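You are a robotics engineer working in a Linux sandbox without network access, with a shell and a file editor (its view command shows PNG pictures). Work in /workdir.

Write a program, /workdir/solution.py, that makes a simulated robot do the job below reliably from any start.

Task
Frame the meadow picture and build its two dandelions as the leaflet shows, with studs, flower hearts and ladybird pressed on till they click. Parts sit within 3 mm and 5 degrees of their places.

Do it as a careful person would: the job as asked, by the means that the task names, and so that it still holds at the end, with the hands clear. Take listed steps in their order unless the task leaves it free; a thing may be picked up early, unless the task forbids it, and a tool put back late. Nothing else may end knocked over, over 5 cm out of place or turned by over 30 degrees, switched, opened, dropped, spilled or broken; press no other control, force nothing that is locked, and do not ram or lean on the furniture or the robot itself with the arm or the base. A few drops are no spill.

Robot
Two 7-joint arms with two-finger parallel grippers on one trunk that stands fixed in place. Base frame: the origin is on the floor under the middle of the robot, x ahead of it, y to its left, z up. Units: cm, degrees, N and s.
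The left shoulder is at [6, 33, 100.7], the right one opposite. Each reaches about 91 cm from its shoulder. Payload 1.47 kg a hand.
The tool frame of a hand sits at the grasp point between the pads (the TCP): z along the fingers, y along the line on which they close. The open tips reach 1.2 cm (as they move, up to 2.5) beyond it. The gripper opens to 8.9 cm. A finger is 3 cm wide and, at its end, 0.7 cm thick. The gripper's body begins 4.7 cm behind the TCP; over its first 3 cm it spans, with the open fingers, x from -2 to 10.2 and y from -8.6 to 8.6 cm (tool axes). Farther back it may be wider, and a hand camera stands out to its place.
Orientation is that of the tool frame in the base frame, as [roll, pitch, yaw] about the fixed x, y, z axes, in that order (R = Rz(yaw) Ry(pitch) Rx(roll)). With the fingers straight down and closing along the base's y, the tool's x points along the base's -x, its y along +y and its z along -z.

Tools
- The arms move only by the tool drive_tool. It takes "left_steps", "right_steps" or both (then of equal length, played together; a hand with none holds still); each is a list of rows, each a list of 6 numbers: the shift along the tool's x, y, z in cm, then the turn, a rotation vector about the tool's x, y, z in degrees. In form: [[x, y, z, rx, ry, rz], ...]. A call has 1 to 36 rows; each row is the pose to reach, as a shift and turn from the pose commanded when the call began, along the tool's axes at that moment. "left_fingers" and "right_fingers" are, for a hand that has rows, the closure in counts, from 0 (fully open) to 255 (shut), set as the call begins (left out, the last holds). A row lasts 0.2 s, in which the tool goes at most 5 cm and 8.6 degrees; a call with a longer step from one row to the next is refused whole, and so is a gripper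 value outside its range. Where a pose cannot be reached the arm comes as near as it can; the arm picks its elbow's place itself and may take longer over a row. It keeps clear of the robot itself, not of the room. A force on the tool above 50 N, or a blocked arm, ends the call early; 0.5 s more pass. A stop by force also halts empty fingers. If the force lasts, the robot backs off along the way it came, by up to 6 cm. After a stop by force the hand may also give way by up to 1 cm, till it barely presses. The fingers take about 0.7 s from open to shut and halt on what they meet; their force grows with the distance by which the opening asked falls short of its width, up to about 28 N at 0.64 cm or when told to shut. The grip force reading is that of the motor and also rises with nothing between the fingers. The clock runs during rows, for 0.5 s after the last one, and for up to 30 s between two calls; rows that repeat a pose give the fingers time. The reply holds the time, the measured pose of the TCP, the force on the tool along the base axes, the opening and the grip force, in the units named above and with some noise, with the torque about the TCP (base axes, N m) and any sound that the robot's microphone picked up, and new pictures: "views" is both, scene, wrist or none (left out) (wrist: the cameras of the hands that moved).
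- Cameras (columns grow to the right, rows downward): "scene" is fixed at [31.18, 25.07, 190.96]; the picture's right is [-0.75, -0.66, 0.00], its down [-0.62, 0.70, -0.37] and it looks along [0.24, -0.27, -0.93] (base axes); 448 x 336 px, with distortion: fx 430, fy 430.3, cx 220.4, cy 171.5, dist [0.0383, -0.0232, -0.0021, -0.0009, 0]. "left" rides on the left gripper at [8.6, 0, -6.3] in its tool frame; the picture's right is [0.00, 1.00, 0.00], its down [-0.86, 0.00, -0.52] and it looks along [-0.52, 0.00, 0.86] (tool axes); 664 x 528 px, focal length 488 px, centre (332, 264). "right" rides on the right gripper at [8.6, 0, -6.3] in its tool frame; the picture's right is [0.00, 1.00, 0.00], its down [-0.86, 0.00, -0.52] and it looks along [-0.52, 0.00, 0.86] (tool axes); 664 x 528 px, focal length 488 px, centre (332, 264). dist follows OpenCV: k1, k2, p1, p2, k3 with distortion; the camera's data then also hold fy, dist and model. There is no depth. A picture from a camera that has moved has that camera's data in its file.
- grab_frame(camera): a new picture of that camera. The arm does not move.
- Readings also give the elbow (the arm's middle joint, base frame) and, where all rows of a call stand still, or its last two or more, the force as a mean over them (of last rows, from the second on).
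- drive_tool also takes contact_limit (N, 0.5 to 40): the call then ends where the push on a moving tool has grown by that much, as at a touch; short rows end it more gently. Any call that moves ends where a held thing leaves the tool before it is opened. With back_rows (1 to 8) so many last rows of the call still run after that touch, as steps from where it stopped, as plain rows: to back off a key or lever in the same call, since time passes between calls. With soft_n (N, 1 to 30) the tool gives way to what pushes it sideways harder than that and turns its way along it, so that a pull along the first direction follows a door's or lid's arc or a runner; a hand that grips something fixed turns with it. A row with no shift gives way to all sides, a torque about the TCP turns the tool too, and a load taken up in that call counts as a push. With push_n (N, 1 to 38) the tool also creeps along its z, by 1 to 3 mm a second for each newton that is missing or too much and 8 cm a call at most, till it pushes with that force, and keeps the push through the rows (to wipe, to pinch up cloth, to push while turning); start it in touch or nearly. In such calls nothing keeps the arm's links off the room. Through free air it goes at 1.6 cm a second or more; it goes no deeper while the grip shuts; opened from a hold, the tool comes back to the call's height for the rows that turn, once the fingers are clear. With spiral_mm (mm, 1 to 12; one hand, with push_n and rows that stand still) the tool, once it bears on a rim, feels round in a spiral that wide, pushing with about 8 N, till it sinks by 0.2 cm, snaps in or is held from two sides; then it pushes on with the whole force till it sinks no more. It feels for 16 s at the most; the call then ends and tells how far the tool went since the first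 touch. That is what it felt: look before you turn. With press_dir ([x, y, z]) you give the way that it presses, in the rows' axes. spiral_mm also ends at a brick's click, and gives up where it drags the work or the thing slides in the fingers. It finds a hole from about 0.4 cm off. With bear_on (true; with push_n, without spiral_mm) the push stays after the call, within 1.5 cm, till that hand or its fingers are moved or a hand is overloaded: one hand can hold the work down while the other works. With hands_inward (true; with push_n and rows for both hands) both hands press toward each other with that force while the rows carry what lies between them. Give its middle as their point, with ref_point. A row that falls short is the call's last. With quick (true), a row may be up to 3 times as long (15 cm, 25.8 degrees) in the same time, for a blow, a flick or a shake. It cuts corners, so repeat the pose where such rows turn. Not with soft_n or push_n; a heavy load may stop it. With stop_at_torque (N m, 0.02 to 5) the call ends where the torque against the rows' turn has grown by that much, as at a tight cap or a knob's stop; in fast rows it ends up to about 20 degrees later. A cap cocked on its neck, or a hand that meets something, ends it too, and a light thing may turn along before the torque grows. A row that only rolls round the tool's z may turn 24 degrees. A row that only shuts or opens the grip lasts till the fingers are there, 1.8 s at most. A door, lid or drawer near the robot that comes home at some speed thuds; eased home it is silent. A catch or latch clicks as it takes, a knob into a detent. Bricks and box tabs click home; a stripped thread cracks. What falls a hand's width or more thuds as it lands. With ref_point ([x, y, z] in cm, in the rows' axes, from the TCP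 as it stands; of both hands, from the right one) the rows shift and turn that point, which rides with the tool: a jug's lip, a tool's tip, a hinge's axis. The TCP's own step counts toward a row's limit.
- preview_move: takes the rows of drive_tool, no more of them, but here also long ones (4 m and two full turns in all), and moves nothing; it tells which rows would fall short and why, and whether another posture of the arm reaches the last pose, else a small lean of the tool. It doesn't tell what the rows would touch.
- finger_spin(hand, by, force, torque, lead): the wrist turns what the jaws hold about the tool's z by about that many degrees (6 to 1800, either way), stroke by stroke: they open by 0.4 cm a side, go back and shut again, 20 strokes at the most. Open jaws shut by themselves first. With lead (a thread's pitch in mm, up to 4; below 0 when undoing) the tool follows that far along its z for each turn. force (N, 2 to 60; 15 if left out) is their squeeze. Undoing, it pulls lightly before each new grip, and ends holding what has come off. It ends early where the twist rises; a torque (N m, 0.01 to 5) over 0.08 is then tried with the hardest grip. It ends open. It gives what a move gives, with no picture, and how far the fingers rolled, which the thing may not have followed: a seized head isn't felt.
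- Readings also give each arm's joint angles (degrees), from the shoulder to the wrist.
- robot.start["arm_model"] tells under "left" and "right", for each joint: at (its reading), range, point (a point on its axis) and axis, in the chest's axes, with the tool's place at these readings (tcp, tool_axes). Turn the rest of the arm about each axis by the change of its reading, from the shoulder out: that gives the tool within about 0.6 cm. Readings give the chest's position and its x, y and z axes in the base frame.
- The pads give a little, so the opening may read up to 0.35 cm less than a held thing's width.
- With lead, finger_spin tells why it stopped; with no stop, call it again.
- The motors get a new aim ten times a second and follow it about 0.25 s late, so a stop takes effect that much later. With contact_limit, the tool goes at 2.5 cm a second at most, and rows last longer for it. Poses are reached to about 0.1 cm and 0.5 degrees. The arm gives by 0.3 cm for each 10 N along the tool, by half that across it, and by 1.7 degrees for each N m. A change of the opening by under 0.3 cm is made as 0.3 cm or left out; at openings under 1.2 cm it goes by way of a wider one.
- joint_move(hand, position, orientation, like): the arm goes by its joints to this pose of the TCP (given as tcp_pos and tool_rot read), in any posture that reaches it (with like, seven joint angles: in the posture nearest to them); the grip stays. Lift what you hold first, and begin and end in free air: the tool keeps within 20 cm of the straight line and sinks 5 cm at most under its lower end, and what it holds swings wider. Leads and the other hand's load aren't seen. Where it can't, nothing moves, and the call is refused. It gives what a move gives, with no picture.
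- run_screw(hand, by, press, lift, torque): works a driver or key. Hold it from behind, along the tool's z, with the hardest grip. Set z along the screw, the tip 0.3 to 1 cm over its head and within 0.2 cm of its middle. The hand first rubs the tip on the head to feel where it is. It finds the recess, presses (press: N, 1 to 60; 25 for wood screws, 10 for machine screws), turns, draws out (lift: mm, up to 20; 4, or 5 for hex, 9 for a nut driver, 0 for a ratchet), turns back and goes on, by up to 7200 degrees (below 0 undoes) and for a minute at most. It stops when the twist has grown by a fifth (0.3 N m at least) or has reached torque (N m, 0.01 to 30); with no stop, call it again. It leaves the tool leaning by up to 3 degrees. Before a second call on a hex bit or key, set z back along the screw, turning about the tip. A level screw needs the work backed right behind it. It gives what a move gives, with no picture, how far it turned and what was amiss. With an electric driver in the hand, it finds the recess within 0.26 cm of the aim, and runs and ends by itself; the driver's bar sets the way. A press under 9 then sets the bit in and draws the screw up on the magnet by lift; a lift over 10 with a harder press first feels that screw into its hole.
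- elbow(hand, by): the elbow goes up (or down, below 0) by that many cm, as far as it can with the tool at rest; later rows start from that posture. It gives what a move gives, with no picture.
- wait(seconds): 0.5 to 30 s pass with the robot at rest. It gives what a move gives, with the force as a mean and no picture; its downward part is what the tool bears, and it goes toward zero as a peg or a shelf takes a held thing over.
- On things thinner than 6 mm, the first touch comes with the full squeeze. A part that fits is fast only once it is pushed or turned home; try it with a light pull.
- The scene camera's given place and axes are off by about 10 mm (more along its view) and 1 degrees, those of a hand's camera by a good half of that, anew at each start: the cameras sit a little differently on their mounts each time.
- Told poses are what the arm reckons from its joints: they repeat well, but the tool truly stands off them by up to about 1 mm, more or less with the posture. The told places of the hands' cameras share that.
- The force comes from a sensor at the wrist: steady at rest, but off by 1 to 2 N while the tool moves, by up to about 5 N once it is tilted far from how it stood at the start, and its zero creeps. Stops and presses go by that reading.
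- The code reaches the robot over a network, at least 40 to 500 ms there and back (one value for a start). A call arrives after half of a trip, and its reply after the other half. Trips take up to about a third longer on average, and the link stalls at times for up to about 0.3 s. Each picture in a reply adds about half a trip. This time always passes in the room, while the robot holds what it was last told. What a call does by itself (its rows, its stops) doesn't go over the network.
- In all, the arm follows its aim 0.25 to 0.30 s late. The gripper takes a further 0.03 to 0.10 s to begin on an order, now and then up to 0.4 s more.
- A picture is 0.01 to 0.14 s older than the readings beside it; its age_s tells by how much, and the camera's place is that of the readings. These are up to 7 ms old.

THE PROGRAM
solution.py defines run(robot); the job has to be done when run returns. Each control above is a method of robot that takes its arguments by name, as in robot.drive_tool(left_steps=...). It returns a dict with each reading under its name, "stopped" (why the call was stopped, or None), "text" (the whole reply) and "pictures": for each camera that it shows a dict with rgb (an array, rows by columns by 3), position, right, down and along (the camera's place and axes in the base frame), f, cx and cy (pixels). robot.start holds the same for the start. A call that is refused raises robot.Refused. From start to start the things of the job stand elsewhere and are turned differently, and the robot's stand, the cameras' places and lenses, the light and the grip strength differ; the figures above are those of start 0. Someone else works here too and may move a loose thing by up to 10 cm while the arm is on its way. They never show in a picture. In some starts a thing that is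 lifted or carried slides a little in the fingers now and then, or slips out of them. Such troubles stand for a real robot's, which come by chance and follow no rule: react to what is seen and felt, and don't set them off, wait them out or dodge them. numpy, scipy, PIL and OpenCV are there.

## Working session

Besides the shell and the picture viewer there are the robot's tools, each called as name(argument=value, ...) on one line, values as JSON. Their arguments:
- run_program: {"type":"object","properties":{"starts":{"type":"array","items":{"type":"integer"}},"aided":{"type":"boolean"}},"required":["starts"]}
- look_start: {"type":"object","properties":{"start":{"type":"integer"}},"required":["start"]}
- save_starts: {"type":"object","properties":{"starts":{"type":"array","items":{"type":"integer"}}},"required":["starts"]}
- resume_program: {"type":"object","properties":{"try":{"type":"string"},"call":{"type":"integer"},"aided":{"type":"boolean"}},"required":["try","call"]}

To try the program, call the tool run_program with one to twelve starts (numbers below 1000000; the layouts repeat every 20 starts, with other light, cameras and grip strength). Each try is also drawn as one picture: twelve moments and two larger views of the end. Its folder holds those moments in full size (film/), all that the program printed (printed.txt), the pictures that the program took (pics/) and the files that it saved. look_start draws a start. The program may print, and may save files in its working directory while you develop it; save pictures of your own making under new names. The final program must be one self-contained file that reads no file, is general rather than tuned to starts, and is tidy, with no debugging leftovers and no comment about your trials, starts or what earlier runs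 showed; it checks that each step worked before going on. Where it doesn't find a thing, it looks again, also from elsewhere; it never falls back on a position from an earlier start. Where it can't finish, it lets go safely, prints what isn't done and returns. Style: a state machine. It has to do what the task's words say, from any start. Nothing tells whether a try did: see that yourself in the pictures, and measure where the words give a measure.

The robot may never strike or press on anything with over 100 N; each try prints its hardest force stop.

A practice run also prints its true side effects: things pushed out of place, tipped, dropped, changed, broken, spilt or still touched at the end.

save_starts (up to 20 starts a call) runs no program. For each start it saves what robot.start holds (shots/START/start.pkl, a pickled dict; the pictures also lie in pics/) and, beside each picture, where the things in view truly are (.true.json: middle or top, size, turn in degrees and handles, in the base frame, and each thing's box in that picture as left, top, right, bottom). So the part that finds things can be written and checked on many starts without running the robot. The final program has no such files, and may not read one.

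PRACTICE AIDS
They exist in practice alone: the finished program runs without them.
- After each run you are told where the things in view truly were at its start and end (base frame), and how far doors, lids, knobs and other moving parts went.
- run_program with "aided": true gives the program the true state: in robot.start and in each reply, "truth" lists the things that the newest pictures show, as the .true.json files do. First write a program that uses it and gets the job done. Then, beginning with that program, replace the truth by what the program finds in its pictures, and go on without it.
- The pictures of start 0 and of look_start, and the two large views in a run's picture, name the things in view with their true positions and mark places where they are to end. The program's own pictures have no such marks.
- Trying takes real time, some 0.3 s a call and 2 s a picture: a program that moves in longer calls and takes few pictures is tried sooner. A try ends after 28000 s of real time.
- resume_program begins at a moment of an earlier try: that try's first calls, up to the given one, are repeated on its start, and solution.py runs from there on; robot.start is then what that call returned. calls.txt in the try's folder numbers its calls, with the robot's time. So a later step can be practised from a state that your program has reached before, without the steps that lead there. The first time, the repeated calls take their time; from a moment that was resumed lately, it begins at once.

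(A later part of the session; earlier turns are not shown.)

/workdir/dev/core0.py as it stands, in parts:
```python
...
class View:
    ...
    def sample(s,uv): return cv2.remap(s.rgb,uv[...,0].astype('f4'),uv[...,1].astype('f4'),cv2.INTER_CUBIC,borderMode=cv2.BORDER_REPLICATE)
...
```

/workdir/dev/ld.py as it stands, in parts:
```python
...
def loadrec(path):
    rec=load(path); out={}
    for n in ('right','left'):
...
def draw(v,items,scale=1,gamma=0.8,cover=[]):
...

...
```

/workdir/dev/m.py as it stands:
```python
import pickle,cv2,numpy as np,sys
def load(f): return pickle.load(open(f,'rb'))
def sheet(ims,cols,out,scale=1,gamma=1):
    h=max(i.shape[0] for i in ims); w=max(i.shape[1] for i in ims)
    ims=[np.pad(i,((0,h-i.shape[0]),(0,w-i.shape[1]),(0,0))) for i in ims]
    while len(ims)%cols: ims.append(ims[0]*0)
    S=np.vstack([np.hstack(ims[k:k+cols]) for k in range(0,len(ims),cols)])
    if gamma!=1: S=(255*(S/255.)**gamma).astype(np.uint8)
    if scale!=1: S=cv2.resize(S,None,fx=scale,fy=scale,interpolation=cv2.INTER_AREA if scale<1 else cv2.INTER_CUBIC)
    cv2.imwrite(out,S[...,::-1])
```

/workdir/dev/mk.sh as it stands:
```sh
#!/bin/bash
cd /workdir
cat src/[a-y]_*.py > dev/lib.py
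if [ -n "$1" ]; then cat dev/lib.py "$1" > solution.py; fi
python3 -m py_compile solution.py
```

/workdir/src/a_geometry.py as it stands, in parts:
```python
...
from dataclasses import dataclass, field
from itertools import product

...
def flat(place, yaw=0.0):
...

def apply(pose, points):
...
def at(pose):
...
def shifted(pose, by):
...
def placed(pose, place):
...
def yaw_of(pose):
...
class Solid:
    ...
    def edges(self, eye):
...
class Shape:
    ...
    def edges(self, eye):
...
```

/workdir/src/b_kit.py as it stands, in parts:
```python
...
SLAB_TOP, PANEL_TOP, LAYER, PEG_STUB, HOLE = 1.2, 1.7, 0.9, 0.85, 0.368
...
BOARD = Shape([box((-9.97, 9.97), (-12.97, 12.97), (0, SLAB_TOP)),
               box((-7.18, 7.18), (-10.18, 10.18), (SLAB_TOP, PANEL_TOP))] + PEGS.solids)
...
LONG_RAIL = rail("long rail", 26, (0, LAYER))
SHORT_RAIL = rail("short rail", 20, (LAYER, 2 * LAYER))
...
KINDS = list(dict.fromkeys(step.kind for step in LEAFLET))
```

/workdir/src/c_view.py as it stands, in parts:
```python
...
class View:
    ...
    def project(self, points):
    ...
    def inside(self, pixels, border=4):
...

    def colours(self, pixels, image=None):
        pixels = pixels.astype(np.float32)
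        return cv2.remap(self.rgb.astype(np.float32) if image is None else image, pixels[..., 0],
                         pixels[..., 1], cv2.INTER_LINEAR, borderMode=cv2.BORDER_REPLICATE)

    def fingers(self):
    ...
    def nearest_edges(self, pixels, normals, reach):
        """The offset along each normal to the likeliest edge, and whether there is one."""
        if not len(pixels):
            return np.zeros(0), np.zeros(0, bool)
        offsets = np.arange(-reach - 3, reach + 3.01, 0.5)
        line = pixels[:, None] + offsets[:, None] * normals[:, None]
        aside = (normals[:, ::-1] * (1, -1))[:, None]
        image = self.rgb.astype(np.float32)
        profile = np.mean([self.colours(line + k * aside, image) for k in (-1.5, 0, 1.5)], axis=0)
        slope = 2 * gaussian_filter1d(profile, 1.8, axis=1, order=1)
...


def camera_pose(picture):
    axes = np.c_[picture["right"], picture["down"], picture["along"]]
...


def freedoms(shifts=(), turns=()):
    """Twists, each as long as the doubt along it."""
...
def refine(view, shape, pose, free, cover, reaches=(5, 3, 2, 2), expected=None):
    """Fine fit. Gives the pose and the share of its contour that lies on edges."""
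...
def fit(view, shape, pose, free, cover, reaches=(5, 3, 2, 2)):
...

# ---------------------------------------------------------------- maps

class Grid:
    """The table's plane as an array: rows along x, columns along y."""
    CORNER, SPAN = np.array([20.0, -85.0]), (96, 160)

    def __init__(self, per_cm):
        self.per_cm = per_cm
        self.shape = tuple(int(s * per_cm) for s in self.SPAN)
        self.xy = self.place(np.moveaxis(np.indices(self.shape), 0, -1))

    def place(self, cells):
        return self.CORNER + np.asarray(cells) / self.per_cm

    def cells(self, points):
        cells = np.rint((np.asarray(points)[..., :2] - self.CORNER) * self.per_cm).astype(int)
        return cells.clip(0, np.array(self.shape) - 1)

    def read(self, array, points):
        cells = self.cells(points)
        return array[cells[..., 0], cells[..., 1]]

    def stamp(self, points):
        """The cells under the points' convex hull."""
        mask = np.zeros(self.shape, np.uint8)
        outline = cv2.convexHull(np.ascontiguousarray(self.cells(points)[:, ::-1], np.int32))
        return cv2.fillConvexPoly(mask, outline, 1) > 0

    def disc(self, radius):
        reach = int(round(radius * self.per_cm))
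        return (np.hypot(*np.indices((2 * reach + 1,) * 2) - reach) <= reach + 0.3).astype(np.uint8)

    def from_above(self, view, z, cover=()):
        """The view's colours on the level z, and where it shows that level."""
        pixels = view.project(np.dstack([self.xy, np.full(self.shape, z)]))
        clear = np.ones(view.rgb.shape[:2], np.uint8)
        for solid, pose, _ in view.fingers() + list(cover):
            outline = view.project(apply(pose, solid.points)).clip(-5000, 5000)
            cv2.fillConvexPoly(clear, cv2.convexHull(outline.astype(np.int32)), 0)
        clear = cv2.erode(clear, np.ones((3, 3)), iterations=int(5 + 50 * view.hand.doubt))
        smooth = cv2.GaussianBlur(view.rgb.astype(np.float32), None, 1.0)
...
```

View /workdir/v/s1.png

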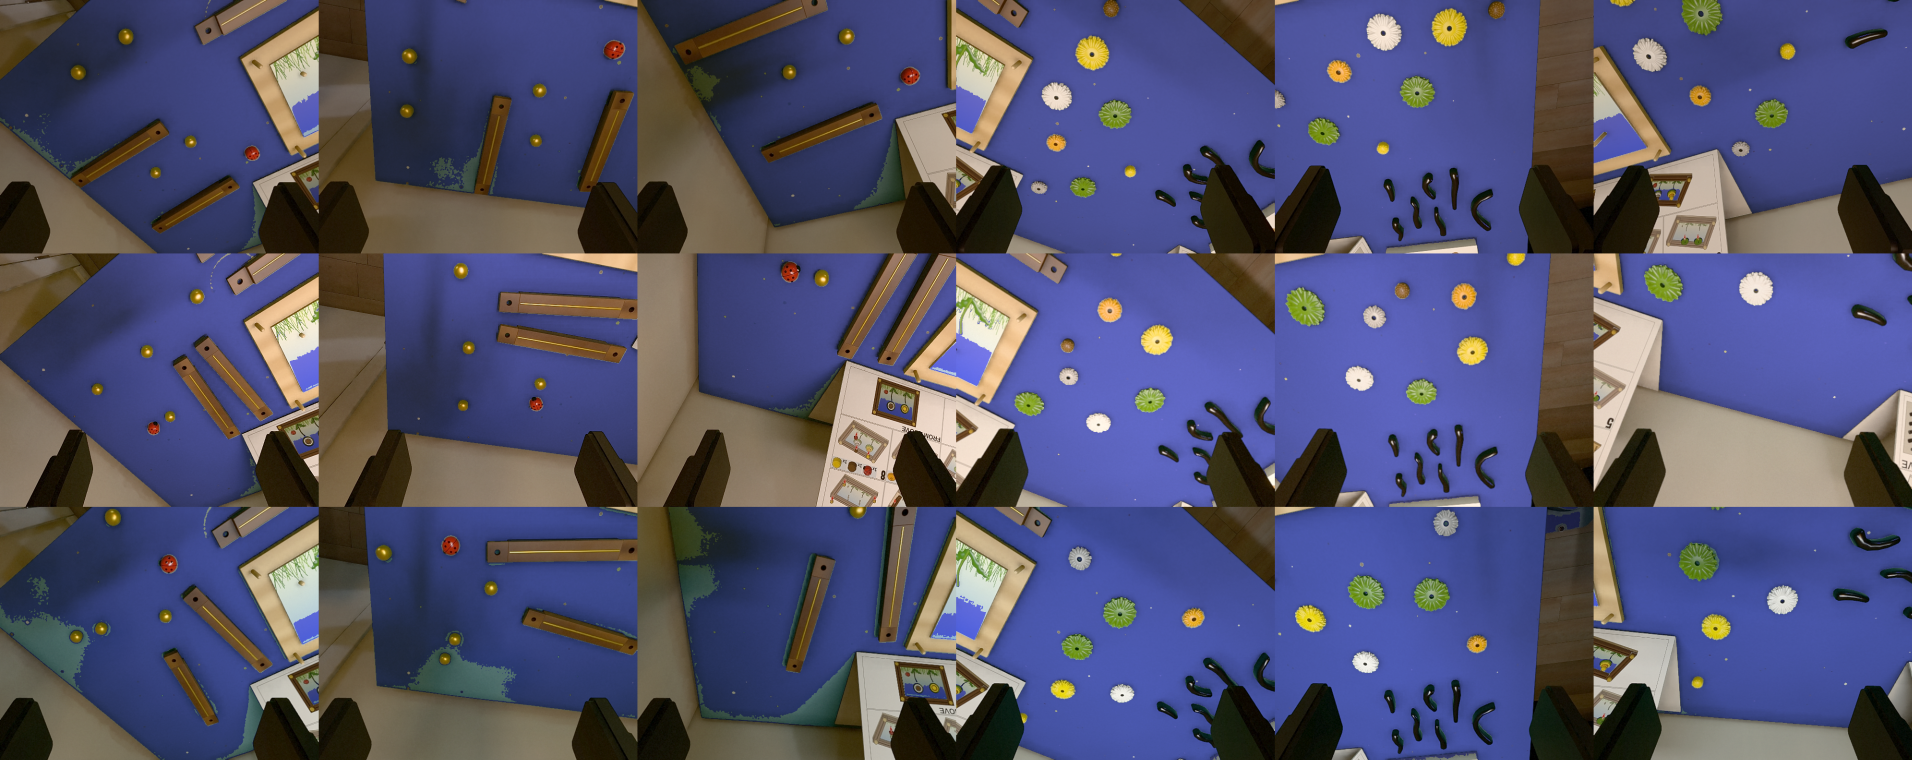

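```bash
cd /workdir; python3 - <<'E'
s=open('src/c_view.py').read()
a=s.index('# ---------------------------------------------------------------- maps')
head=s[:a]
head=head.replace('''    def colours(self, pixels, image=None):
        pixels = pixels.astype(np.float32)
        return cv2.remap(self.rgb.astype(np.float32) if image is None else image, pixels[..., 0],
                         pixels[..., 1], cv2.INTER_LINEAR, borderMode=cv2.BORDER_REPLICATE)
''','''    @cached_property
    def smooth(self):
        return cv2.GaussianBlur(self.rgb.astype(np.float32), None, 1.0)

    def tints(self, table_colour):
        """The colours against those of the table nearby, and where the table is bare."""
        logs = np.log(self.smooth + 8)
        base = np.log(table_colour + 8)
        for _ in range(2):
            red, blue, light = np.moveaxis(tint(logs - base), -1, 0)
            dark = np.clip(-light, 0, 1)
            bare = ((red > -0.3) & (red < 0.1 + 0.08 * dark) & (light > -1.3)
                    & (blue > 0.85 - 0.35 * dark) & (blue < 1.3))
            sums = np.dstack([logs * bare[..., None], bare]).astype(np.float32)[::4, ::4]
            sums = cv2.GaussianBlur(sums, None, 12) + 0.02 * sums.mean((0, 1)) + 1e-9
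            sums = cv2.resize(sums, tuple(self.size))
            local = sums[..., :3] / sums[..., 3:]
            base = np.median(logs[bare], axis=0) if bare.any() else base
        return tint(logs - local), bare
''')
head=head.replace('''        image = self.rgb.astype(np.float32)
        profile = np.mean([self.colours(line + k * aside, image) for k in (-1.5, 0, 1.5)], axis=0)''','''        profile = np.mean([sample(self.rgb, line + k * aside) for k in (-1.5, 0, 1.5)], axis=0)''')
head=head.replace('''def camera_pose(picture):''','''def sample(image, pixels):
    return cv2.remap(image.astype(np.float32), pixels.astype(np.float32), None, cv2.INTER_LINEAR,
                     borderMode=cv2.BORDER_REPLICATE)


def tint(logs):
    """Redness, blueness and lightness from the logarithm of a ratio of colours."""
    red, green, blue = np.moveaxis(logs, -1, 0)
    return np.stack([red - green, np.exp(blue - green), green], -1)


def likeness(tints, kind):
    spread = (0.08 + 0.15 * abs(kind.tint[0]), 0.22, 0.38)
    return np.exp(-0.5 * np.sum(((tints - kind.tint) / spread) ** 2, axis=-1))


def camera_pose(picture):''')
tail='''# ---------------------------------------------------------------- maps

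class Grid:
    """The table's plane as an array: rows along x, columns along y."""
    CORNER, SPAN = np.array([14.0, -85.0]), (100, 160)

    def __init__(self, per_cm):
        self.per_cm = per_cm
        self.shape = tuple(int(s * per_cm) for s in self.SPAN)
        self.xy = self.place(np.moveaxis(np.indices(self.shape), 0, -1))

    def place(self, cells):
        return self.CORNER + np.asarray(cells) / self.per_cm

    def cells(self, points):
        cells = np.rint((np.asarray(points)[..., :2] - self.CORNER) * self.per_cm).astype(int)
        return cells.clip(0, np.array(self.shape) - 1)

    def read(self, array, points):
        cells = self.cells(points)
        return array[cells[..., 0], cells[..., 1]]

    def stamp(self, points):
        """The cells under the points' convex hull."""
        mask = np.zeros(self.shape, np.uint8)
        outline = cv2.convexHull(np.ascontiguousarray(self.cells(points)[:, ::-1], np.int32))
        return cv2.fillConvexPoly(mask, outline, 1) > 0

    def disc(self, radius, size=0):
        reach = int(np.ceil(max(radius, size) * self.per_cm))
        return np.hypot(*np.indices((2 * reach + 1,) * 2) - reach) <= radius * self.per_cm + 0.1

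    def oblong(self, half, yaw, size):
        reach = int(size * self.per_cm)
        x, y = (np.indices((2 * reach + 1,) * 2) - reach) / self.per_cm
        c, s = np.cos(np.radians(yaw)), np.sin(np.radians(yaw))
        return (np.abs(x * c + y * s) <= half[0]) & (np.abs(y * c - x * s) <= half[1])

    def morph(self, array, operation, radius):
        return cv2.morphologyEx(array.astype(np.float32), operation,
                                self.disc(radius).astype(np.uint8)).astype(array.dtype)

    def from_above(self, view, z, cover=()):
        """The pixel of each cell on the level z, and whether the view shows it."""
        pixels = view.project(np.dstack([self.xy, np.full(self.shape, z)]))
        clear = np.ones(view.rgb.shape[:2], np.uint8)
        for things, margin in ((view.fingers(), 4 + 50 * view.hand.doubt), (cover, 2)):
            for solid, pose, _ in things:
                outline = view.project(apply(pose, solid.points)).clip(-5000, 5000)
                cv2.fillConvexPoly(clear, cv2.convexHull(outline.astype(np.int32)), 0)
            clear = cv2.erode(clear, np.ones((3, 3)), iterations=int(margin))
        return pixels, view.inside(pixels, 2) & (sample(clear, pixels) > 0.5)


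COARSE, FINE = Grid(2), Grid(4)


def mean_under(values, seen, kernel, least):
    """The mean of the seen values under a kernel, NaN where too little of it is seen."""
    kernel = kernel.astype(np.float32) / kernel.sum()
    total, share = np.moveaxis(cv2.filter2D(np.dstack([values * seen, seen]).astype(np.float32), -1,
                                            kernel, borderType=cv2.BORDER_CONSTANT), -1, 0)
    return np.where(share > least, total / np.maximum(share, least), np.nan)


def find_board(view, levels):
    """The bare board's pose by its warm-coloured border, checked on its edges; or None."""
    best = (0.2, None)
    for z in levels:
        pixels, seen = COARSE.from_above(view, z + PANEL_TOP)
        if seen.sum() < 1000:
            continue
        colours = sample(view.smooth, pixels)
        warmth = (colours[..., 0] - colours[..., 2]) / np.median(colours[seen][:, 1])
        for yaw in range(-30, 31, 5):
            outer, edge, window, core = (COARSE.oblong((10 + d, 13 + d), yaw, 19)
                                         for d in (1.6, 0, -2.7, -4.3))
            score = np.nan_to_num(mean_under(warmth, seen, edge & ~window, 0.7) - np.maximum(
                mean_under(warmth, seen, outer & ~edge, 0.5),
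                mean_under(warmth, seen, window & ~core, 0.7)))
            cell = np.unravel_index(score.argmax(), score.shape)
            if score[cell] > best[0]:
                best = (score[cell], flat(np.r_[COARSE.place(cell), z], yaw))
    if best[1] is None:
        return None
    free = freedoms([X * 0.6, Y * 0.6, (at(best[1]) - at(view.pose)) * 0.05], [Z * 2.5])
    pose = fit(view, BOARD, best[1], free, [])[0]
    pose, support = refine(view, BOARD, pose, np.vstack([free, freedoms(turns=[X, Y])]), [])
    return flat(at(pose), yaw_of(pose)) if support > 0.6 else None


@dataclass(eq=False)
class Part:
    kind: Kind
    pose: np.ndarray
    score: float = 1.0

    def cover(self, grow=0.03):
        return self.kind.shape.cover(self.pose, grow)

    def distance(self, place):
        """How far a place lies outside the part, seen from above."""
        x, y, _ = apply(inv(self.pose), np.r_[place[:2], at(self.pose)[2]])
        straight = (self.kind.length - self.kind.width) / 2
        return np.hypot(max(abs(x) - straight, 0), y) - self.kind.width / 2


def spot_round_parts(view, tints, z, cover):
    """Patches of each round kind's colour and size."""
    pixels, seen = FINE.from_above(view, z + 0.75, cover)
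    tints = sample(tints, pixels)
    for kind in (k for k in KINDS if not k.is_rail):
        like, radius = likeness(tints, kind), kind.width / 2
        around = FINE.disc(radius + 1.1) & ~FINE.disc(radius + 0.45, radius + 1.1)
        score = np.nan_to_num(mean_under(like, seen, FINE.disc(0.85 * radius), 0.9)
                              - mean_under(like, seen, around, 0.6))
        peaks = (score > 0.25) & (score == FINE.morph(score, cv2.MORPH_DILATE, 1.2))
        for cell in np.argwhere(peaks):
            yield Part(kind, flat(np.r_[FINE.place(cell), z]), score[tuple(cell)])


def spot_rails(view, tints, z, cover):
    """Oblong patches of the rails' colour and size."""
    pixels, seen = FINE.from_above(view, z + 1.6, cover)
    brown = seen & (likeness(sample(tints, pixels), LONG_RAIL) > 0.15)
    brown = FINE.morph(FINE.morph(brown, cv2.MORPH_CLOSE, 0.3), cv2.MORPH_OPEN, 0.6)
    count, labels = cv2.connectedComponents(brown.astype(np.uint8))
    for label in range(1, count):
        middle, sides, angle = cv2.minAreaRect(FINE.xy[labels == label].astype(np.float32))
        for kind in (LONG_RAIL, SHORT_RAIL):
            if abs(max(sides) - kind.length) < 2.2 and min(sides) < 5.5:
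                yield Part(kind, flat(np.r_[middle, z], angle + 90 * (sides[1] > sides[0])))


def ways_on_table(kind, doubt):
    return freedoms([X * doubt, Y * doubt], [Z * 5 * doubt] if kind.is_rail else [])


def find_parts(view, tints, z, cover):
    """The parts lying on the level z: spotted by colour, then fitted and checked on their edges."""
    found = []
    spotted = [*spot_rails(view, tints, z, cover), *spot_round_parts(view, tints, z, cover)]
    for part in sorted(spotted, key=lambda p: -p.score):
        if all(other.distance(at(part.pose)) > 0.3 for other in found):
            free = ways_on_table(part.kind, 0.5 if part.kind.is_rail else 0.25)
            part.pose, part.support = fit(view, part.kind.shape, part.pose, free, cover)
            if part.support > 0.6:
                found.append(part)
    return found
'''
open('src/c_view.py','w').write(head+tail)
s=open('src/a_geometry.py').read()
s=s.replace("from itertools import product","from functools import cached_property\nfrom itertools import product")
open('src/a_geometry.py','w').write(s)
E
dev/mk.sh; cat > dev/t8.py <<'E'
from ld import *
def truth(st):
    T={}
    for f in glob.glob(f'shots/{st%20}/pics/*.true.json'):
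        for t in json.load(open(f))['things']: T[tuple(t['centre'])]=t
    return list(T.values())
def table_colour(v,b):
    px,seen=COARSE.from_above(v,at(b)[2],BOARD.cover(b)); c=sample(v.smooth,px)
    near=COARSE.morph(COARSE.stamp(apply(b,BOARD.solids[0].points)),cv2.MORPH_DILATE,3)
    return np.median(c[seen&near],0)
if __name__=='__main__':
 ims=[]
 for st in (0,2,12):
  R=loadrec(f'runs/011_start{st}/rec.pkl'); T=truth(st)
  for n in R:
    h,V,b=R[n]; b=placed(b,np.r_[at(b)[:2],74.]); h.camera_error=inv(V[0].told)@shifted(V[0].pose,-Z*.1)
    col=table_colour(V[0],b)
    for k,v in enumerate(V):
        t0=time.time(); t,bare=v.tints(col); F=find_parts(v,t,74.,BOARD.cover(b,0.1)); o=[]
        for p in F:
            q=min(T,key=lambda q:norm(at(p.pose)[:2]-q['centre'][:2])); d=norm(at(p.pose)[:2]-q['centre'][:2])
            o.append(f"{p.kind.name}:{p.score:.2f}/{p.support:.2f}"+(f" !!{d:.1f} {at(p.pose)[:2].round(1)}" if d>.5 else ''))
        print(st,n,k,round(time.time()-t0,1),', '.join(o))
        if k>=4: ims.append(draw(v,[(p.kind.shape,p.pose) for p in F]))
 sheet(ims,6,'v/s1.png',.48)
E
python3 dev/t8.py
```

```text
0 right 0 12.4 long rail:1.00/0.94, orange small ring:0.86/1.00, white wide ring:0.85/1.00, stud:0.67/1.00 !!25.8 [87.7 -7.9], stud:0.61/0.78 !!13.6 [88.8 15.4], yellow heart:0.50/0.70 !!1.4 [53.  20.1], brown heart:0.42/0.61 !!14.1 [92.2 17.8], brown heart:0.41/0.72 !!20.1 [88.6  7.9], white wide ring:0.34/0.83 !!15.0 [95.2 21.1], grey small ring:0.33/0.71 !!16.4 [84.7 10.6], grey small ring:0.33/0.80 !!23.5 [80.7 -6.8], brown heart:0.31/0.98 !!22.9 [ 88.1 -11.2], brown heart:0.29/0.65 !!19.7 [ 82.6 -12.7], grey small ring:0.29/0.64 !!21.1 [ 84.7 -11.8], white wide ring:0.28/0.71 !!15.6 [86.5 11.9], brown heart:0.27/0.70 !!25.9 [82.5 -5.3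], grey small ring:0.27/0.73 !!28.1 [101.1   6.8], white wide ring:0.27/0.75 !!29.0 [94.5 -7.9]
0 right 1 11.1 long rail:1.00/0.91, stud:0.67/1.00, stud:0.59/0.67 !!23.5 [86.3 -9.9], stud:0.57/0.70 !!15.1 [87.5 12.9], stud:0.51/1.00, brown heart:0.42/0.61 !!21.7 [87.1  5.7], grey small ring:0.38/0.71 !!24.0 [84.8 -8.8], white wide ring:0.33/0.84 !!16.8 [85.6 10.4], brown heart:0.32/0.64 !!17.8 [82.2  8.8], ladybird:0.31/0.94 !!11.3 [ 73.3 -16.6], white wide ring:0.31/0.92 !!25.5 [ 92.2 -10.6], white wide ring:0.31/0.91 !!15.4 [ 93.1 -28.1], grey small ring:0.30/0.64 !!17.0 [ 80. -15.], grey small ring:0.28/0.84 !!13.9 [86.3 13.7], grey small ring:0.28/0.73 !!23.3 [80.8 -7.2], brown heart:0.27/0.62 !!8.8 [ 78.  -23.1]
0 right 2 5.3 long rail:1.00/0.95, white wide ring:0.85/1.00, yellow wide ring:0.85/1.00, orange small ring:0.82/1.00, white wide ring:0.42/0.64 !!22.6 [ 88.7 -11.8], grey small ring:0.34/0.64 !!21.6 [ 84.4 -11.2], brown heart:0.29/0.64 !!0.7 [46.7  1. ], brown heart:0.28/0.71 !!4.5 [46.7  5.9], brown heart:0.27/0.67 !!25.3 [81.7 -5.3]
0 right 3 9.1 long rail:1.00/0.92, yellow wide ring:0.89/1.00, white wide ring:0.85/1.00, orange small ring:0.83/1.00, yellow heart:0.81/1.00, brown heart:0.78/1.00, calyx:0.75/1.00, calyx:0.74/1.00, grey small ring:0.58/1.00, grey small ring:0.42/0.79 !!9.8 [38.5 13.3], stud:0.38/0.67 !!9.2 [85.4 18.4], brown heart:0.35/0.65 !!8.8 [45.4 11.2], yellow heart:0.34/0.69 !!27.4 [84.9 -5.3], brown heart:0.32/0.67 !!12.6 [85.  14.6], grey small ring:0.31/0.70 !!9.8 [89.1 20.8], brown heart:0.29/0.61 !!3.8 [46.8 -2.3]
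0 right 4 9.5 long rail:1.00/0.81, yellow wide ring:0.88/1.00, orange small ring:0.87/1.00, white wide ring:0.85/1.00, brown heart:0.77/1.00, stud:0.65/0.93 !!14.9 [90.9 15.3], stud:0.62/1.00, stud:0.62/1.00 !!26.4 [89.5 -8. ], grey small ring:0.44/0.92 !!23.6 [80.8 -6.7], grey small ring:0.44/0.92 !!22.1 [80.8 -8.8], grey small ring:0.39/0.67 !!26.0 [80.9 -3.7], brown heart:0.38/0.64 !!5.2 [ 78.7 -26.7], brown heart:0.34/0.77 !!19.9 [ 82.7 -12.5], grey small ring:0.32/0.75 !!16.7 [85.9 10.6], grey small ring:0.29/0.69 !!25.4 [80.2  1.3], brown heart:0.29/0.61 !!9.1 [ 78.3 -22.8], stud:0.27/0.77 !!21.4 [91.2  7.8]
0 right 5 4.7 short rail:1.00/0.94, short rail:1.00/0.94, stud:0.73/1.00, stud:0.70/0.94, stud:0.70/1.00, stud:0.64/1.00, brown heart:0.28/0.83 !!20.6 [ 82.2 -11.7]
0 right 6 2.9 short rail:1.00/0.91, stud:0.73/1.00, stud:0.70/1.00, stud:0.67/0.95, stud:0.63/1.00, brown heart:0.30/0.77 !!9.4 [ 79.3 -41.2]
0 right 7 3.8 short rail:1.00/0.93, short rail:1.00/0.93, stud:0.71/1.00, stud:0.57/0.93, brown heart:0.39/0.67 !!24.2 [ 97.  -47.2]
0 left 0 13.8 short rail:1.00/0.79 !!2.8 [52.6  1. ], orange small ring:0.86/1.00, white wide ring:0.85/1.00, white wide ring:0.62/0.64 !!29.2 [104.6 -19.4], yellow heart:0.62/0.89 !!25.3 [87.7 -8.5], stud:0.60/0.74 !!14.3 [89.3 14.8], yellow heart:0.48/0.63 !!1.7 [52.9 19.7], brown heart:0.41/0.72 !!20.7 [88.9  7.4], grey small ring:0.36/0.79 !!25.1 [85.8 -8. ], brown heart:0.35/0.66 !!6.3 [ 78.1 -25.6], brown heart:0.34/0.69 !!17.8 [83.3  8.9], grey small ring:0.34/0.64 !!17.0 [85. 10.], brown heart:0.34/0.61 !!23.0 [ 91.2 -12.9], brown heart:0.32/0.63 !!19.2 [ 82.5 -13.2], brown heart:0.31/0.62 !!25.5 [82.5 -5.8], yellow heart:0.31/1.00 !!39.7 [107.3  -4.9], brown heart:0.30/0.98 !!22.3 [ 88.1 -11.9], grey small ring:0.30/0.67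 !!20.2 [ 80.6 -11.4], stud:0.29/0.60 !!28.4 [91.3 -6.7], white wide ring:0.29/0.69 !!16.1 [86.9 11.5], white wide ring:0.29/0.75 !!28.3 [94.3 -8.6], white wide ring:0.28/0.71 !!21.2 [ 84.5 -11.7], grey small ring:0.25/1.00 !!30.3 [94.7 -0.5], brown heart:0.25/0.60 !!11.8 [85.  15.4]
0 left 1 11.3 short rail:1.00/0.70 !!2.2 [52.6  0.5], orange small ring:0.85/1.00 !!0.5 [69.6 23.9], white wide ring:0.85/1.00, calyx:0.74/1.00 !!0.5 [58.8 29.4], calyx:0.74/1.00 !!0.7 [76.6 33.6], grey small ring:0.70/1.00 !!0.5 [81.6 26.2], stud:0.50/0.72 !!11.5 [87.9 17.3], stud:0.50/0.86 !!26.9 [86.4 -6.3], grey small ring:0.46/0.64 !!13.5 [80.2 13.2], brown heart:0.39/0.72 !!17.8 [87.4  9.9], brown heart:0.37/0.72 !!8.5 [85. 19.], brown heart:0.36/0.67 !!14.6 [88.4 13.9], white wide ring:0.32/0.70 !!23.3 [85.5 -9.8], grey small ring:0.32/0.64 !!13.9 [86.3 13.7], brown heart:0.31/0.70 !!19.9 [ 82.2 -12.5], brown heart:0.30/0.62 !!25.8 [82.3 -5.2], white wide ring:0.29/0.76 !!30.3 [92.3 -5.1], white wide ring:0.28/0.68 !!26.0 [85.2 -6.8], grey small ring:0.25/0.86 !!15.5 [84.3 11.5], white wide ring:0.25/0.69 !!23.8 [100.6  12.9]
0 left 2 4.7 short rail:1.00/0.82 !!2.8 [46.4  4.3], long rail:1.00/0.95, yellow wide ring:0.87/1.00, white wide ring:0.84/1.00, orange small ring:0.84/1.00 !!0.5 [69.5 23.9], brown heart:0.78/1.00, stud:0.39/0.60 !!12.0 [84.8 15.2], brown heart:0.37/0.71 !!8.3 [83.8 18.7], stud:0.34/1.00, brown heart:0.32/0.66 !!17.6 [81.8  9. ], brown heart:0.25/0.65 !!15.7 [84.6 11.3]
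0 left 3 7.7 long rail:1.00/0.96, short rail:1.00/0.70 !!0.8 [ 59.7 -35.2], white wide ring:0.82/1.00, stud:0.62/1.00, stud:0.60/1.00, stud:0.59/1.00, stud:0.54/1.00, stud:0.43/0.63 !!21.6 [ 84.7 -11.3], grey small ring:0.35/0.94 !!19.1 [ 84.  -13.7], grey small ring:0.33/0.75 !!18.5 [83.   8.2], white wide ring:0.33/0.67 !!17.3 [ 89.1 -18.4], brown heart:0.31/0.66 !!19.1 [85.7  8. ], grey small ring:0.31/0.81 !!22.4 [ 83.8 -10.2], ladybird:0.29/0.96 !!10.8 [ 73.  -17.1], brown heart:0.26/0.68 !!18.5 [ 81.7 -13.7]
0 left 4 13.0 long rail:1.00/0.82, yellow wide ring:0.89/1.00, white wide ring:0.86/1.00, brown heart:0.80/1.00, grey small ring:0.78/1.00 !!0.6 [81.5 26. ], calyx:0.76/1.00 !!0.5 [58.7 29.3], stud:0.65/0.92 !!15.5 [91.2 14.7], yellow heart:0.64/1.00 !!25.9 [89.4 -8.5], stud:0.57/0.82 !!1.2 [69.5 23.1], grey small ring:0.46/0.85 !!21.5 [80.9 -9.7], brown heart:0.46/0.68 !!21.6 [91.   7.3], brown heart:0.41/1.00 !!23.3 [ 90.  -11.8], white wide ring:0.35/0.90 !!29.5 [96.6 -8.9], grey small ring:0.34/0.67 !!25.3 [86.7 -8.1], stud:0.32/0.74 !!29.8 [94.  -6.7], grey small ring:0.32/0.82 !!17.4 [86.3  9.9], brown heart:0.31/0.68 !!25.6 [82.8 -5.9], brown heart:0.30/0.64 !!19.1 [92.3 11. ], white wide ring:0.25/0.64 !!16.9 [88.3 11.3]
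0 left 5 4.7 yellow heart:0.91/1.00, orange small ring:0.85/1.00, white wide ring:0.85/1.00, yellow wide ring:0.82/1.00, grey small ring:0.77/1.00, calyx:0.77/1.00, brown heart:0.75/1.00, calyx:0.66/1.00, white wide ring:0.34/0.70 !!29.7 [80.4 65.6]
0 left 6 4.2 yellow heart:0.90/1.00, yellow wide ring:0.87/1.00, white wide ring:0.85/1.00, orange small ring:0.84/1.00, calyx:0.78/1.00, brown heart:0.75/1.00, calyx:0.63/1.00, grey small ring:0.36/0.90 !!1.2 [80.  26.5]
0 left 7 6.4 yellow heart:0.93/1.00, orange small ring:0.84/1.00, white wide ring:0.83/1.00, grey small ring:0.77/1.00, calyx:0.76/0.83, calyx:0.62/1.00, white wide ring:0.38/0.64 !!27.4 [99.1  5.8], white wide ring:0.34/0.86 !!17.9 [86.   9.4], yellow heart:0.26/0.89 !!1.4 [53.4 21. ]
2 right 0 10.9 short rail:1.00/0.79 !!2.8 [61.6 -5.7], short rail:1.00/0.97, brown heart:0.77/1.00, calyx:0.76/1.00, grey small ring:0.74/1.00, stud:0.59/0.82 !!18.6 [101.1   8.1], yellow heart:0.51/0.98 !!23.5 [ 98.8 -15.5], brown heart:0.45/0.90 !!22.4 [100.7   0.5], brown heart:0.42/0.68 !!10.1 [ 87.3 -28.5], brown heart:0.38/1.00 !!23.3 [ 99.3 -19. ], brown heart:0.37/0.80 !!13.4 [96.8 11. ], brown heart:0.37/0.63 !!8.9 [ 86.1 -28.5], brown heart:0.32/0.72 !!18.7 [ 92.2 -12.3], brown heart:0.31/0.67 !!16.1 [93.2  2.3], grey small ring:0.30/0.67 !!16.9 [95.9  3.4], brown heart:0.29/0.74 !!16.9 [ 92.3 -16.9], brown heart:0.29/0.63 !!21.6 [104.1   7.4], white wide ring:0.29/0.85 !!15.7 [ 90.7 -16. ], grey small ring:0.28/0.67 !!16.3 [98.8  8.5]
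2 right 1 12.8 long rail:1.00/0.90, short rail:1.00/0.92 !!3.1 [61.4  0.2], short rail:1.00/0.94, short rail:1.00/0.95, stud:0.50/0.60 !!18.1 [98.9  5.1], stud:0.48/0.86 !!20.9 [ 96.6 -17.6], brown heart:0.41/0.79 !!22.4 [98.1 -2. ], grey small ring:0.40/0.62 !!16.7 [90.  -0.1], grey small ring:0.34/0.69 !!19.3 [ 94.6 -16.1], brown heart:0.33/0.69 !!12.8 [95.3  9.3], grey small ring:0.32/0.69 !!13.8 [ 89.2 -17.4], brown heart:0.31/0.77 !!16.3 [92.6  1.6], brown heart:0.31/0.71 !!17.9 [ 91.8 -13.1], white wide ring:0.30/0.93 !!23.7 [104.8   4. ], brown heart:0.29/0.83 !!15.4 [ 91.5 -20.1], brown heart:0.29/0.70 !!20.9 [99.3  1.2], white wide ring:0.27/0.88 !!17.7 [96.2  2.6], brown heart:0.26/0.72 !!14.1 [93.6  5.1], grey small ring:0.26/0.94 !!16.2 [97.3  6.1]
2 right 2 8.7 short rail:1.00/0.79 !!2.8 [61.6 -5.6], yellow heart:0.85/1.00, brown heart:0.80/1.00, grey small ring:0.74/1.00, stud:0.66/1.00, calyx:0.65/1.00, orange small ring:0.62/1.00, brown heart:0.39/0.64 !!1.3 [ 75.  -21.7], white wide ring:0.36/0.62 !!12.5 [ 88.7 -21.5], white wide ring:0.34/0.73 !!10.6 [89.7  6.5], brown heart:0.33/0.72 !!5.6 [54.8  0.7], brown heart:0.31/0.84 !!18.8 [94.8  0. ], white wide ring:0.30/0.95 !!21.9 [ 97.4 -16.4], brown heart:0.29/0.62 !!17.7 [ 91.1 -12.4], grey small ring:0.27/0.62 !!17.8 [ 93.7 -18.5], grey small ring:0.26/0.67 !!21.5 [89.8 -5.3], white wide ring:0.26/0.82 !!23.5 [ 97.5 -12.2], brown heart:0.25/0.64 !!1.1 [54.8 -4. ]
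2 right 3 11.5 long rail:1.00/0.97, yellow heart:0.77/1.00, calyx:0.76/1.00, grey small ring:0.74/1.00, calyx:0.73/1.00, brown heart:0.73/1.00, yellow wide ring:0.63/1.00, white wide ring:0.58/1.00, orange small ring:0.57/1.00, white wide ring:0.47/0.79 !!16.3 [100.3  13.5], brown heart:0.39/0.66 !!14.3 [91.9  3.5], white wide ring:0.38/0.64 !!7.3 [90.3 11.6], brown heart:0.37/0.74 !!1.4 [54.8 -3.7], brown heart:0.35/0.64 !!16.0 [95.2  4. ], stud:0.33/0.60 !!12.7 [96.  11.3], yellow heart:0.33/0.68 !!20.7 [ 94.5 -12.4], white wide ring:0.33/0.62 !!36.9 [99.6 59.9], white wide ring:0.32/0.88 !!38.8 [103.3  59.8], brown heart:0.31/0.63 !!14.4 [96.   7.5], grey small ring:0.26/0.82 !!25.3 [105.4  31.8]
2 right 4 13.6 yellow heart:0.84/1.00, brown heart:0.78/1.00, grey small ring:0.73/1.00, stud:0.65/0.98, stud:0.61/1.00, stud:0.59/0.96, orange small ring:0.58/1.00, yellow heart:0.56/0.97 !!23.4 [ 98.6 -15.1], stud:0.53/0.97 !!18.5 [100.9   7.8], brown heart:0.46/0.65 !!6.1 [ 68.4 -28.4], brown heart:0.45/0.80 !!22.3 [100.5   0.4], brown heart:0.45/0.69 !!21.7 [105.1   9.8], brown heart:0.44/0.64 !!9.8 [ 85.8 -20.4], grey small ring:0.44/0.83 !!16.2 [ 90.1 -13.6], grey small ring:0.39/0.75 !!14.2 [ 89.8 -17.9], brown heart:0.37/0.70 !!7.0 [ 70.2 -28.4], ladybird:0.37/0.94 !!4.0 [ 77.3 -39.8], brown heart:0.37/1.00 !!23.1 [ 99.1 -18.5], brown heart:0.35/0.76 !!15.9 [ 91.9 -19.5], brown heart:0.35/0.62 !!6.3 [ 69.9 -22.3], grey small ring:0.32/0.91 !!21.1 [ 95.9 -14.5], brown heart:0.31/0.85 !!21.4 [102.3   4.1], brown heart:0.31/0.67 !!18.6 [ 92.  -12.2], brown heart:0.31/0.72 !!15.8 [93.   2.4], brown heart:0.31/0.67 !!0.9 [ 76.5 -28.4], brown heart:0.30/0.65 !!21.3 [103.9   7.6], brown heart:0.30/0.69 !!6.8 [ 82.9 -20.5], grey small ring:0.28/0.64 !!16.9 [95.7  3.3]
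2 right 5 4.9 short rail:1.00/0.90, short rail:1.00/0.94, stud:0.73/0.98, stud:0.64/0.95, stud:0.62/0.94, stud:0.50/1.00, grey small ring:0.45/0.65 !!19.1 [ 44.3 -34.8], brown heart:0.41/0.61 !!15.1 [ 48.9 -43. ], brown heart:0.39/0.98 !!22.6 [ 97.9 -15.6], brown heart:0.38/0.78 !!15.5 [ 91.3 -18.7], grey small ring:0.33/0.93 !!14.3 [ 89.6 -17. ], ladybird:0.31/0.92 !!4.0 [ 77.1 -39.9], white wide ring:0.29/0.87 !!13.7 [ 89.5 -18.7], grey small ring:0.27/0.88 !!16.4 [ 90.2 -13.6]
2 right 6 2.8 short rail:1.00/0.88, short rail:1.00/0.96, stud:0.75/1.00, stud:0.72/1.00, stud:0.63/1.00, stud:0.52/1.00, grey small ring:0.38/0.68 !!14.4 [ 49.1 -34.8], brown heart:0.33/0.75 !!13.5 [ 48.8 -27.6], ladybird:0.29/0.93 !!4.0 [ 77.1 -39.9]
2 right 7 7.6 stud:0.59/0.90, stud:0.44/0.64 !!23.3 [95.9 -9.6], brown heart:0.37/0.71 !!15.5 [ 91.2 -17.8], brown heart:0.34/0.80 !!18.7 [ 91.3 -11.1], brown heart:0.33/0.67 !!33.7 [106.  -52.4], grey small ring:0.32/0.73 !!22.8 [103.    2.7], brown heart:0.32/0.65 !!36.6 [113.  -20.2], brown heart:0.30/0.68 !!22.1 [ 96.4 -12.9], brown heart:0.29/0.64 !!32.1 [109.1 -23.8], ladybird:0.29/0.91 !!4.4 [ 77.2 -40.3], white wide ring:0.28/0.86 !!20.2 [ 94.7 -13.8], white wide ring:0.26/1.00 !!28.2 [102.9 -12.9], grey small ring:0.26/0.80 !!15.8 [ 89.  -12.9], brown heart:0.26/0.67 !!16.7 [ 91.2 -14.7]
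2 left 0 11.5 short rail:1.00/0.93, grey small ring:0.75/1.00, brown heart:0.74/1.00, yellow heart:0.74/1.00 !!23.0 [ 98.4 -16.1], calyx:0.72/1.00, stud:0.63/0.65 !!18.8 [101.    7.3], brown heart:0.43/0.62 !!22.7 [100.4  -0.2], grey small ring:0.43/0.92 !!14.1 [ 90.  -18.9], grey small ring:0.42/0.77 !!15.9 [ 90.2 -14.6], brown heart:0.34/0.60 !!8.9 [ 86.  -28.9], grey small ring:0.33/0.83 !!17.3 [95.8  2.8], brown heart:0.32/0.63 !!21.5 [103.9   7. ], stud:0.30/0.74 !!27.9 [103.2 -14.8], brown heart:0.30/1.00 !!22.8 [ 98.9 -19.6], brown heart:0.29/0.76 !!18.5 [ 92.3 -12.9], grey small ring:0.27/0.73 !!20.6 [100.5   3.1], white wide ring:0.26/0.80 !!30.1 [105.8 -16.6]
2 left 1 11.4 short rail:1.00/0.72 !!2.1 [55.7 -2.7], grey small ring:0.76/0.87, yellow heart:0.75/0.62 !!22.0 [ 96.5 -13.7], brown heart:0.71/1.00, calyx:0.71/1.00, stud:0.53/0.62 !!15.8 [98.8  9.7], grey small ring:0.51/0.62 !!2.3 [79.6 26.2], brown heart:0.39/0.62 !!19.2 [98.1  2.3], white wide ring:0.39/0.80 !!14.7 [ 90.8 -19.9], brown heart:0.37/0.62 !!12.2 [95.7 11.9], grey small ring:0.35/0.89 !!29.2 [109.2  33.3], grey small ring:0.35/0.69 !!6.5 [90.4 13.9], white wide ring:0.33/0.88 !!27.8 [103.9 -18.8], grey small ring:0.31/0.63 !!15.0 [ 89.  -14.3], grey small ring:0.28/0.79 !!15.4 [94.7  4.3], white wide ring:0.27/1.00 !!28.6 [103.4 -13. ], white wide ring:0.25/0.79 !!15.4 [ 90.3 -16. ]
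2 left 2 7.2 long rail:1.00/0.96, short rail:1.00/0.95, stud:0.62/1.00, calyx:0.61/1.00, stud:0.46/0.88 !!0.8 [62.2 17.5], brown heart:0.43/1.00, brown heart:0.34/0.62 !!3.8 [56.1 -8.6]
2 left 3 9.3 long rail:1.00/0.96, short rail:1.00/0.90, short rail:1.00/0.93, brown heart:0.80/1.00, stud:0.52/1.00, yellow heart:0.52/0.61 !!19.4 [ 95.3 -19. ], stud:0.46/1.00, stud:0.46/1.00, stud:0.44/1.00, stud:0.43/0.77 !!17.5 [97.   3.7], white wide ring:0.40/0.62 !!24.0 [100.5 -21.8], ladybird:0.40/1.00 !!4.6 [ 77.6 -40.4], brown heart:0.34/0.66 !!7.3 [ 55.2 -15.3], grey small ring:0.32/0.69 !!17.9 [ 94.1 -21.1], white wide ring:0.27/0.71 !!18.0 [95.4  1.5]
2 left 4 10.1 short rail:1.00/0.85, yellow heart:0.81/1.00, grey small ring:0.76/1.00, calyx:0.70/1.00, yellow heart:0.70/1.00 !!23.5 [ 98.7 -15.1], brown heart:0.69/1.00, stud:0.61/0.76 !!18.6 [101.1   8. ], stud:0.59/0.97, orange small ring:0.55/1.00, brown heart:0.44/0.62 !!22.2 [100.6   0.6], brown heart:0.40/0.61 !!13.6 [96.9 10.8], grey small ring:0.38/0.83 !!21.3 [ 96.1 -14.6], grey small ring:0.36/0.85 !!16.6 [ 90.3 -13.2], white wide ring:0.35/0.80 !!30.7 [106.  -14.8], brown heart:0.35/0.63 !!6.3 [ 70.  -22.4], brown heart:0.32/0.62 !!21.5 [102.4   4.3], brown heart:0.32/0.70 !!4.8 [ 81.  -22.1], grey small ring:0.29/0.73 !!17.0 [95.9  3.3]
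2 left 5 3.3 grey small ring:0.76/0.67, calyx:0.76/1.00, white wide ring:0.74/0.73, brown heart:0.72/1.00, calyx:0.64/1.00, orange small ring:0.57/1.00, yellow wide ring:0.56/1.00, brown heart:0.31/0.61 !!16.6 [98.8  7.8]
2 left 6 3.0 orange small ring:0.81/1.00, white wide ring:0.79/1.00, yellow wide ring:0.79/1.00, brown heart:0.78/1.00, grey small ring:0.76/1.00, calyx:0.72/0.78, yellow heart:0.66/1.00, calyx:0.61/1.00
2 left 7 6.0 white wide ring:0.82/1.00, calyx:0.74/0.91, brown heart:0.32/0.66 !!14.8 [94.9  5.4]
12 right 0 9.4 short rail:1.00/0.74 !!2.6 [ 47. -17.], short rail:1.00/0.93, stud:0.69/1.00 !!22.6 [ 81.6 -23.6], stud:0.64/0.74 !!11.8 [83.5 -0.4], yellow heart:0.52/0.73 !!0.5 [84.6 11.1], white wide ring:0.41/0.73 !!34.1 [ 97.  -20.2], grey small ring:0.41/0.67 !!17.0 [76.3 -3.7], grey small ring:0.40/0.64 !!21.2 [ 79.8 -22.9], brown heart:0.38/0.71 !!19.3 [82.9 -7.9], brown heart:0.37/0.62 !!9.4 [80.2  2.8], grey small ring:0.35/0.86 !!17.0 [79.2 -4.9], white wide ring:0.32/0.77 !!20.3 [ 80.1 -26.3], brown heart:0.30/0.61 !!16.3 [ 76.4 -27.8], brown heart:0.30/0.71 !!19.6 [ 76.5 -20.6], brown heart:0.28/0.67 !!26.3 [ 85.1 -22.2], white wide ring:0.28/0.64 !!28.3 [ 94.1 -15.1], white wide ring:0.27/0.86 !!12.1 [81.8 -0.5], brown heart:0.26/0.67 !!20.7 [ 84.8 -31. ], brown heart:0.25/0.60 !!15.3 [84.3 -3.9]
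12 right 1 6.6 long rail:1.00/0.92, short rail:1.00/0.95, stud:0.67/1.00, stud:0.66/1.00 !!0.8 [ 46.8 -52.8], stud:0.61/1.00 !!0.7 [ 48.1 -48.5], stud:0.54/0.64 !!19.7 [ 79.2 -25.6], white wide ring:0.46/0.65 !!14.5 [74.5  0.3], grey small ring:0.41/0.75 !!19.1 [ 78.2 -24.5], grey small ring:0.41/0.93 !!18.3 [ 78.4 -27.9], white wide ring:0.31/0.83 !!17.4 [79.1 -5.3], white wide ring:0.29/0.67 !!27.5 [ 90.7 -27.5]
12 right 2 3.5 long rail:1.00/0.98, grey small ring:0.76/1.00, brown heart:0.75/1.00, stud:0.68/1.00 !!0.5 [ 37.  -36.3], brown heart:0.31/0.60 !!5.0 [39.8 -2.4], brown heart:0.26/0.67 !!4.9 [41.3 -7.2]
12 right 3 6.6 long rail:1.00/0.97, long rail:1.00/0.97, yellow wide ring:0.85/1.00, white wide ring:0.85/1.00 !!0.7 [66.2 24.6], grey small ring:0.78/1.00, calyx:0.73/1.00, calyx:0.72/1.00, stud:0.39/0.70 !!9.4 [79.6  3.1], grey small ring:0.36/0.79 !!19.4 [ 78.1 -23.7], grey small ring:0.31/0.64 !!9.3 [26.6 -3.7], grey small ring:0.25/0.64 !!20.8 [ 74.2 -16.4]
12 right 4 7.7 long rail:1.00/0.84, short rail:1.00/0.92, brown heart:0.75/1.00, grey small ring:0.75/1.00, stud:0.71/1.00 !!24.4 [ 83.5 -23.5], stud:0.68/1.00, brown heart:0.42/0.67 !!19.2 [85.4 -7.7], brown heart:0.39/0.67 !!7.5 [ 58.9 -43.2], grey small ring:0.39/0.73 !!22.2 [ 80.9 -22.8], grey small ring:0.38/0.92 !!16.3 [ 74.8 -24. ], white wide ring:0.37/0.67 !!13.8 [ 74.3 -30. ], grey small ring:0.35/0.75 !!16.6 [80.6 -4.8], grey small ring:0.35/0.92 !!17.4 [ 74.8 -22. ], brown heart:0.35/1.00 !!22.9 [ 84.  -26.9], brown heart:0.34/0.72 !!18.4 [77.2 -5.6], calyx:0.33/0.82 !!2.3 [61.6  9.3], white wide ring:0.32/0.83 !!15.2 [82.7 -3.7], brown heart:0.32/0.73 !!16.5 [ 76.6 -27.8], brown heart:0.30/0.86 !!19.8 [ 76.7 -20.5], yellow heart:0.29/0.67 !!1.9 [71.9 12.6]
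12 right 5 4.5 short rail:1.00/0.94, short rail:1.00/0.93, stud:0.72/1.00, stud:0.67/0.93, stud:0.67/1.00, stud:0.61/1.00, brown heart:0.28/0.62 !!17.0 [ 76.9 -27. ]
12 right 6 2.8 short rail:1.00/0.90, short rail:1.00/0.93, stud:0.70/1.00, stud:0.69/1.00, stud:0.54/1.00, stud:0.51/1.00, brown heart:0.33/0.61 !!18.2 [ 29.5 -57.8]
12 right 7 5.8 short rail:1.00/0.95, short rail:1.00/0.88, brown heart:0.41/0.67 !!39.1 [103.6 -26.8], brown heart:0.40/0.61 !!27.6 [ 92.6 -30.2], white wide ring:0.38/0.73 !!22.0 [ 80.  -21.8], stud:0.34/1.00, brown heart:0.29/0.74 !!20.8 [ 76.6 -18.8], orange small ring:0.29/0.93 !!24.7 [ 80.8 -17.8], brown heart:0.28/0.66 !!17.1 [ 76.6 -25.8], brown heart:0.28/0.74 !!30.9 [ 93.9 -61.1], orange small ring:0.26/0.74 !!13.3 [ 56.4 -63.1]
12 left 0 13.0 short rail:1.00/0.94, stud:0.69/1.00 !!23.4 [ 82.3 -23.4], stud:0.66/0.80 !!11.4 [83.6 -0. ], yellow heart:0.65/0.87, grey small ring:0.42/0.85 !!21.7 [ 80.1 -22.6], brown heart:0.40/0.83 !!19.0 [83.5 -7.6], yellow heart:0.38/1.00 !!38.4 [103.8 -21.6], grey small ring:0.37/1.00 !!10.6 [80.3  1.5], brown heart:0.36/0.73 !!18.3 [76.5 -5.3], grey small ring:0.34/0.93 !!16.6 [79.3 -4.4], white wide ring:0.33/0.71 !!15.1 [81.2 -3.4], brown heart:0.32/0.81 !!16.8 [ 76.8 -27.5], brown heart:0.31/0.73 !!20.1 [ 76.8 -20.2], brown heart:0.31/0.98 !!22.1 [ 82.8 -26.8], grey small ring:0.29/0.86 !!20.1 [ 74.5 -17.7], white wide ring:0.29/0.77 !!21.1 [ 80.8 -26. ], stud:0.29/0.61 !!27.7 [ 86.4 -21.9], white wide ring:0.28/0.79 !!11.8 [81.9 -0.2], grey small ring:0.25/0.79 !!1.5 [48.9  3.1]
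12 left 1 10.1 short rail:1.00/0.73 !!2.3 [ 47.  -12.1], yellow wide ring:0.86/1.00, calyx:0.73/1.00, stud:0.64/1.00 !!23.3 [ 81.2 -21. ], stud:0.59/0.67 !!9.0 [82.4  2.6], brown heart:0.38/0.73 !!16.5 [82.  -4.9], brown heart:0.38/0.70 !!8.5 [79.2  4.5], yellow heart:0.38/0.96 !!28.8 [ 99.1 -13.2], white wide ring:0.36/0.76 !!21.0 [ 80.1 -24.2], grey small ring:0.34/0.93 !!15.5 [78.5 -3.1], white wide ring:0.34/0.76 !!22.0 [ 79.7 -21.2], white wide ring:0.32/0.62 !!27.7 [ 96.5 -13.3], white wide ring:0.31/0.69 !!13.3 [80.3 -1.4], grey small ring:0.30/0.62 !!9.6 [79.5  3. ], brown heart:0.30/0.74 !!20.3 [ 76.5 -19.5], brown heart:0.28/0.67 !!12.2 [83.1 -0.7], white wide ring:0.27/0.92 !!8.8 [88.3  3.7], brown heart:0.26/0.74 !!16.6 [ 76.4 -26.8]
12 left 2 4.8 long rail:1.00/0.97, long rail:1.00/0.97, grey small ring:0.73/1.00, yellow heart:0.68/0.93 !!1.6 [70.1 14.1], brown heart:0.39/1.00, calyx:0.32/0.76 !!3.0 [51.7 10.8], brown heart:0.28/0.86 !!8.4 [ 68.9 -30.4], brown heart:0.27/0.62 !!10.5 [77.3  3.4]
12 left 3 4.4 short rail:1.00/0.90, stud:0.65/1.00, stud:0.64/1.00, stud:0.62/1.00, stud:0.61/1.00, brown heart:0.56/1.00, stud:0.41/0.61 !!19.0 [ 78.3 -25.2], grey small ring:0.40/1.00, grey small ring:0.30/0.72 !!18.6 [ 77.5 -24.2], brown heart:0.28/0.61 !!10.0 [ 46.3 -24.4]
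12 left 4 10.1 long rail:1.00/0.85, brown heart:0.76/1.00, grey small ring:0.75/1.00, calyx:0.75/1.00, stud:0.68/1.00 !!10.4 [85.   1.1], stud:0.66/1.00 !!24.9 [ 83.5 -22.2], yellow heart:0.41/0.78 !!1.6 [83.1 12.6], brown heart:0.39/1.00 !!23.9 [ 84.  -25.5], grey small ring:0.39/0.67 !!22.7 [ 80.8 -21.6], grey small ring:0.37/0.64 !!10.1 [82.7  1.4], grey small ring:0.37/0.85 !!16.8 [ 75.  -23.4], grey small ring:0.35/0.82 !!15.8 [80.1 -3.9], brown heart:0.33/0.70 !!17.9 [76.8 -4.9], brown heart:0.31/0.66 !!29.6 [ 87.8 -20.3], grey small ring:0.31/0.77 !!18.1 [ 75.  -21.1], grey small ring:0.30/0.69 !!20.3 [ 74.5 -17.2], brown heart:0.29/0.69 !!20.4 [ 76.8 -19.7], stud:0.26/0.68 !!17.8 [85.1 -6.4], calyx:0.26/0.87 !!2.6 [60.2  9.2]
12 left 5 3.1 yellow wide ring:0.85/1.00, white wide ring:0.84/1.00, orange small ring:0.82/1.00, calyx:0.75/1.00, grey small ring:0.75/1.00, calyx:0.61/1.00
12 left 6 2.6 yellow wide ring:0.85/1.00, white wide ring:0.85/1.00, orange small ring:0.82/1.00, grey small ring:0.77/1.00, calyx:0.65/1.00, calyx:0.60/1.00
12 left 7 4.3 yellow wide ring:0.86/1.00, white wide ring:0.83/1.00, yellow heart:0.78/1.00, calyx:0.69/1.00, white wide ring:0.42/0.93 !!15.5 [87.1 -3.8], white wide ring:0.42/0.81 !!15.9 [80.5 -4.1], brown heart:0.30/0.65 !!12.8 [78.8 -0.2]
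```

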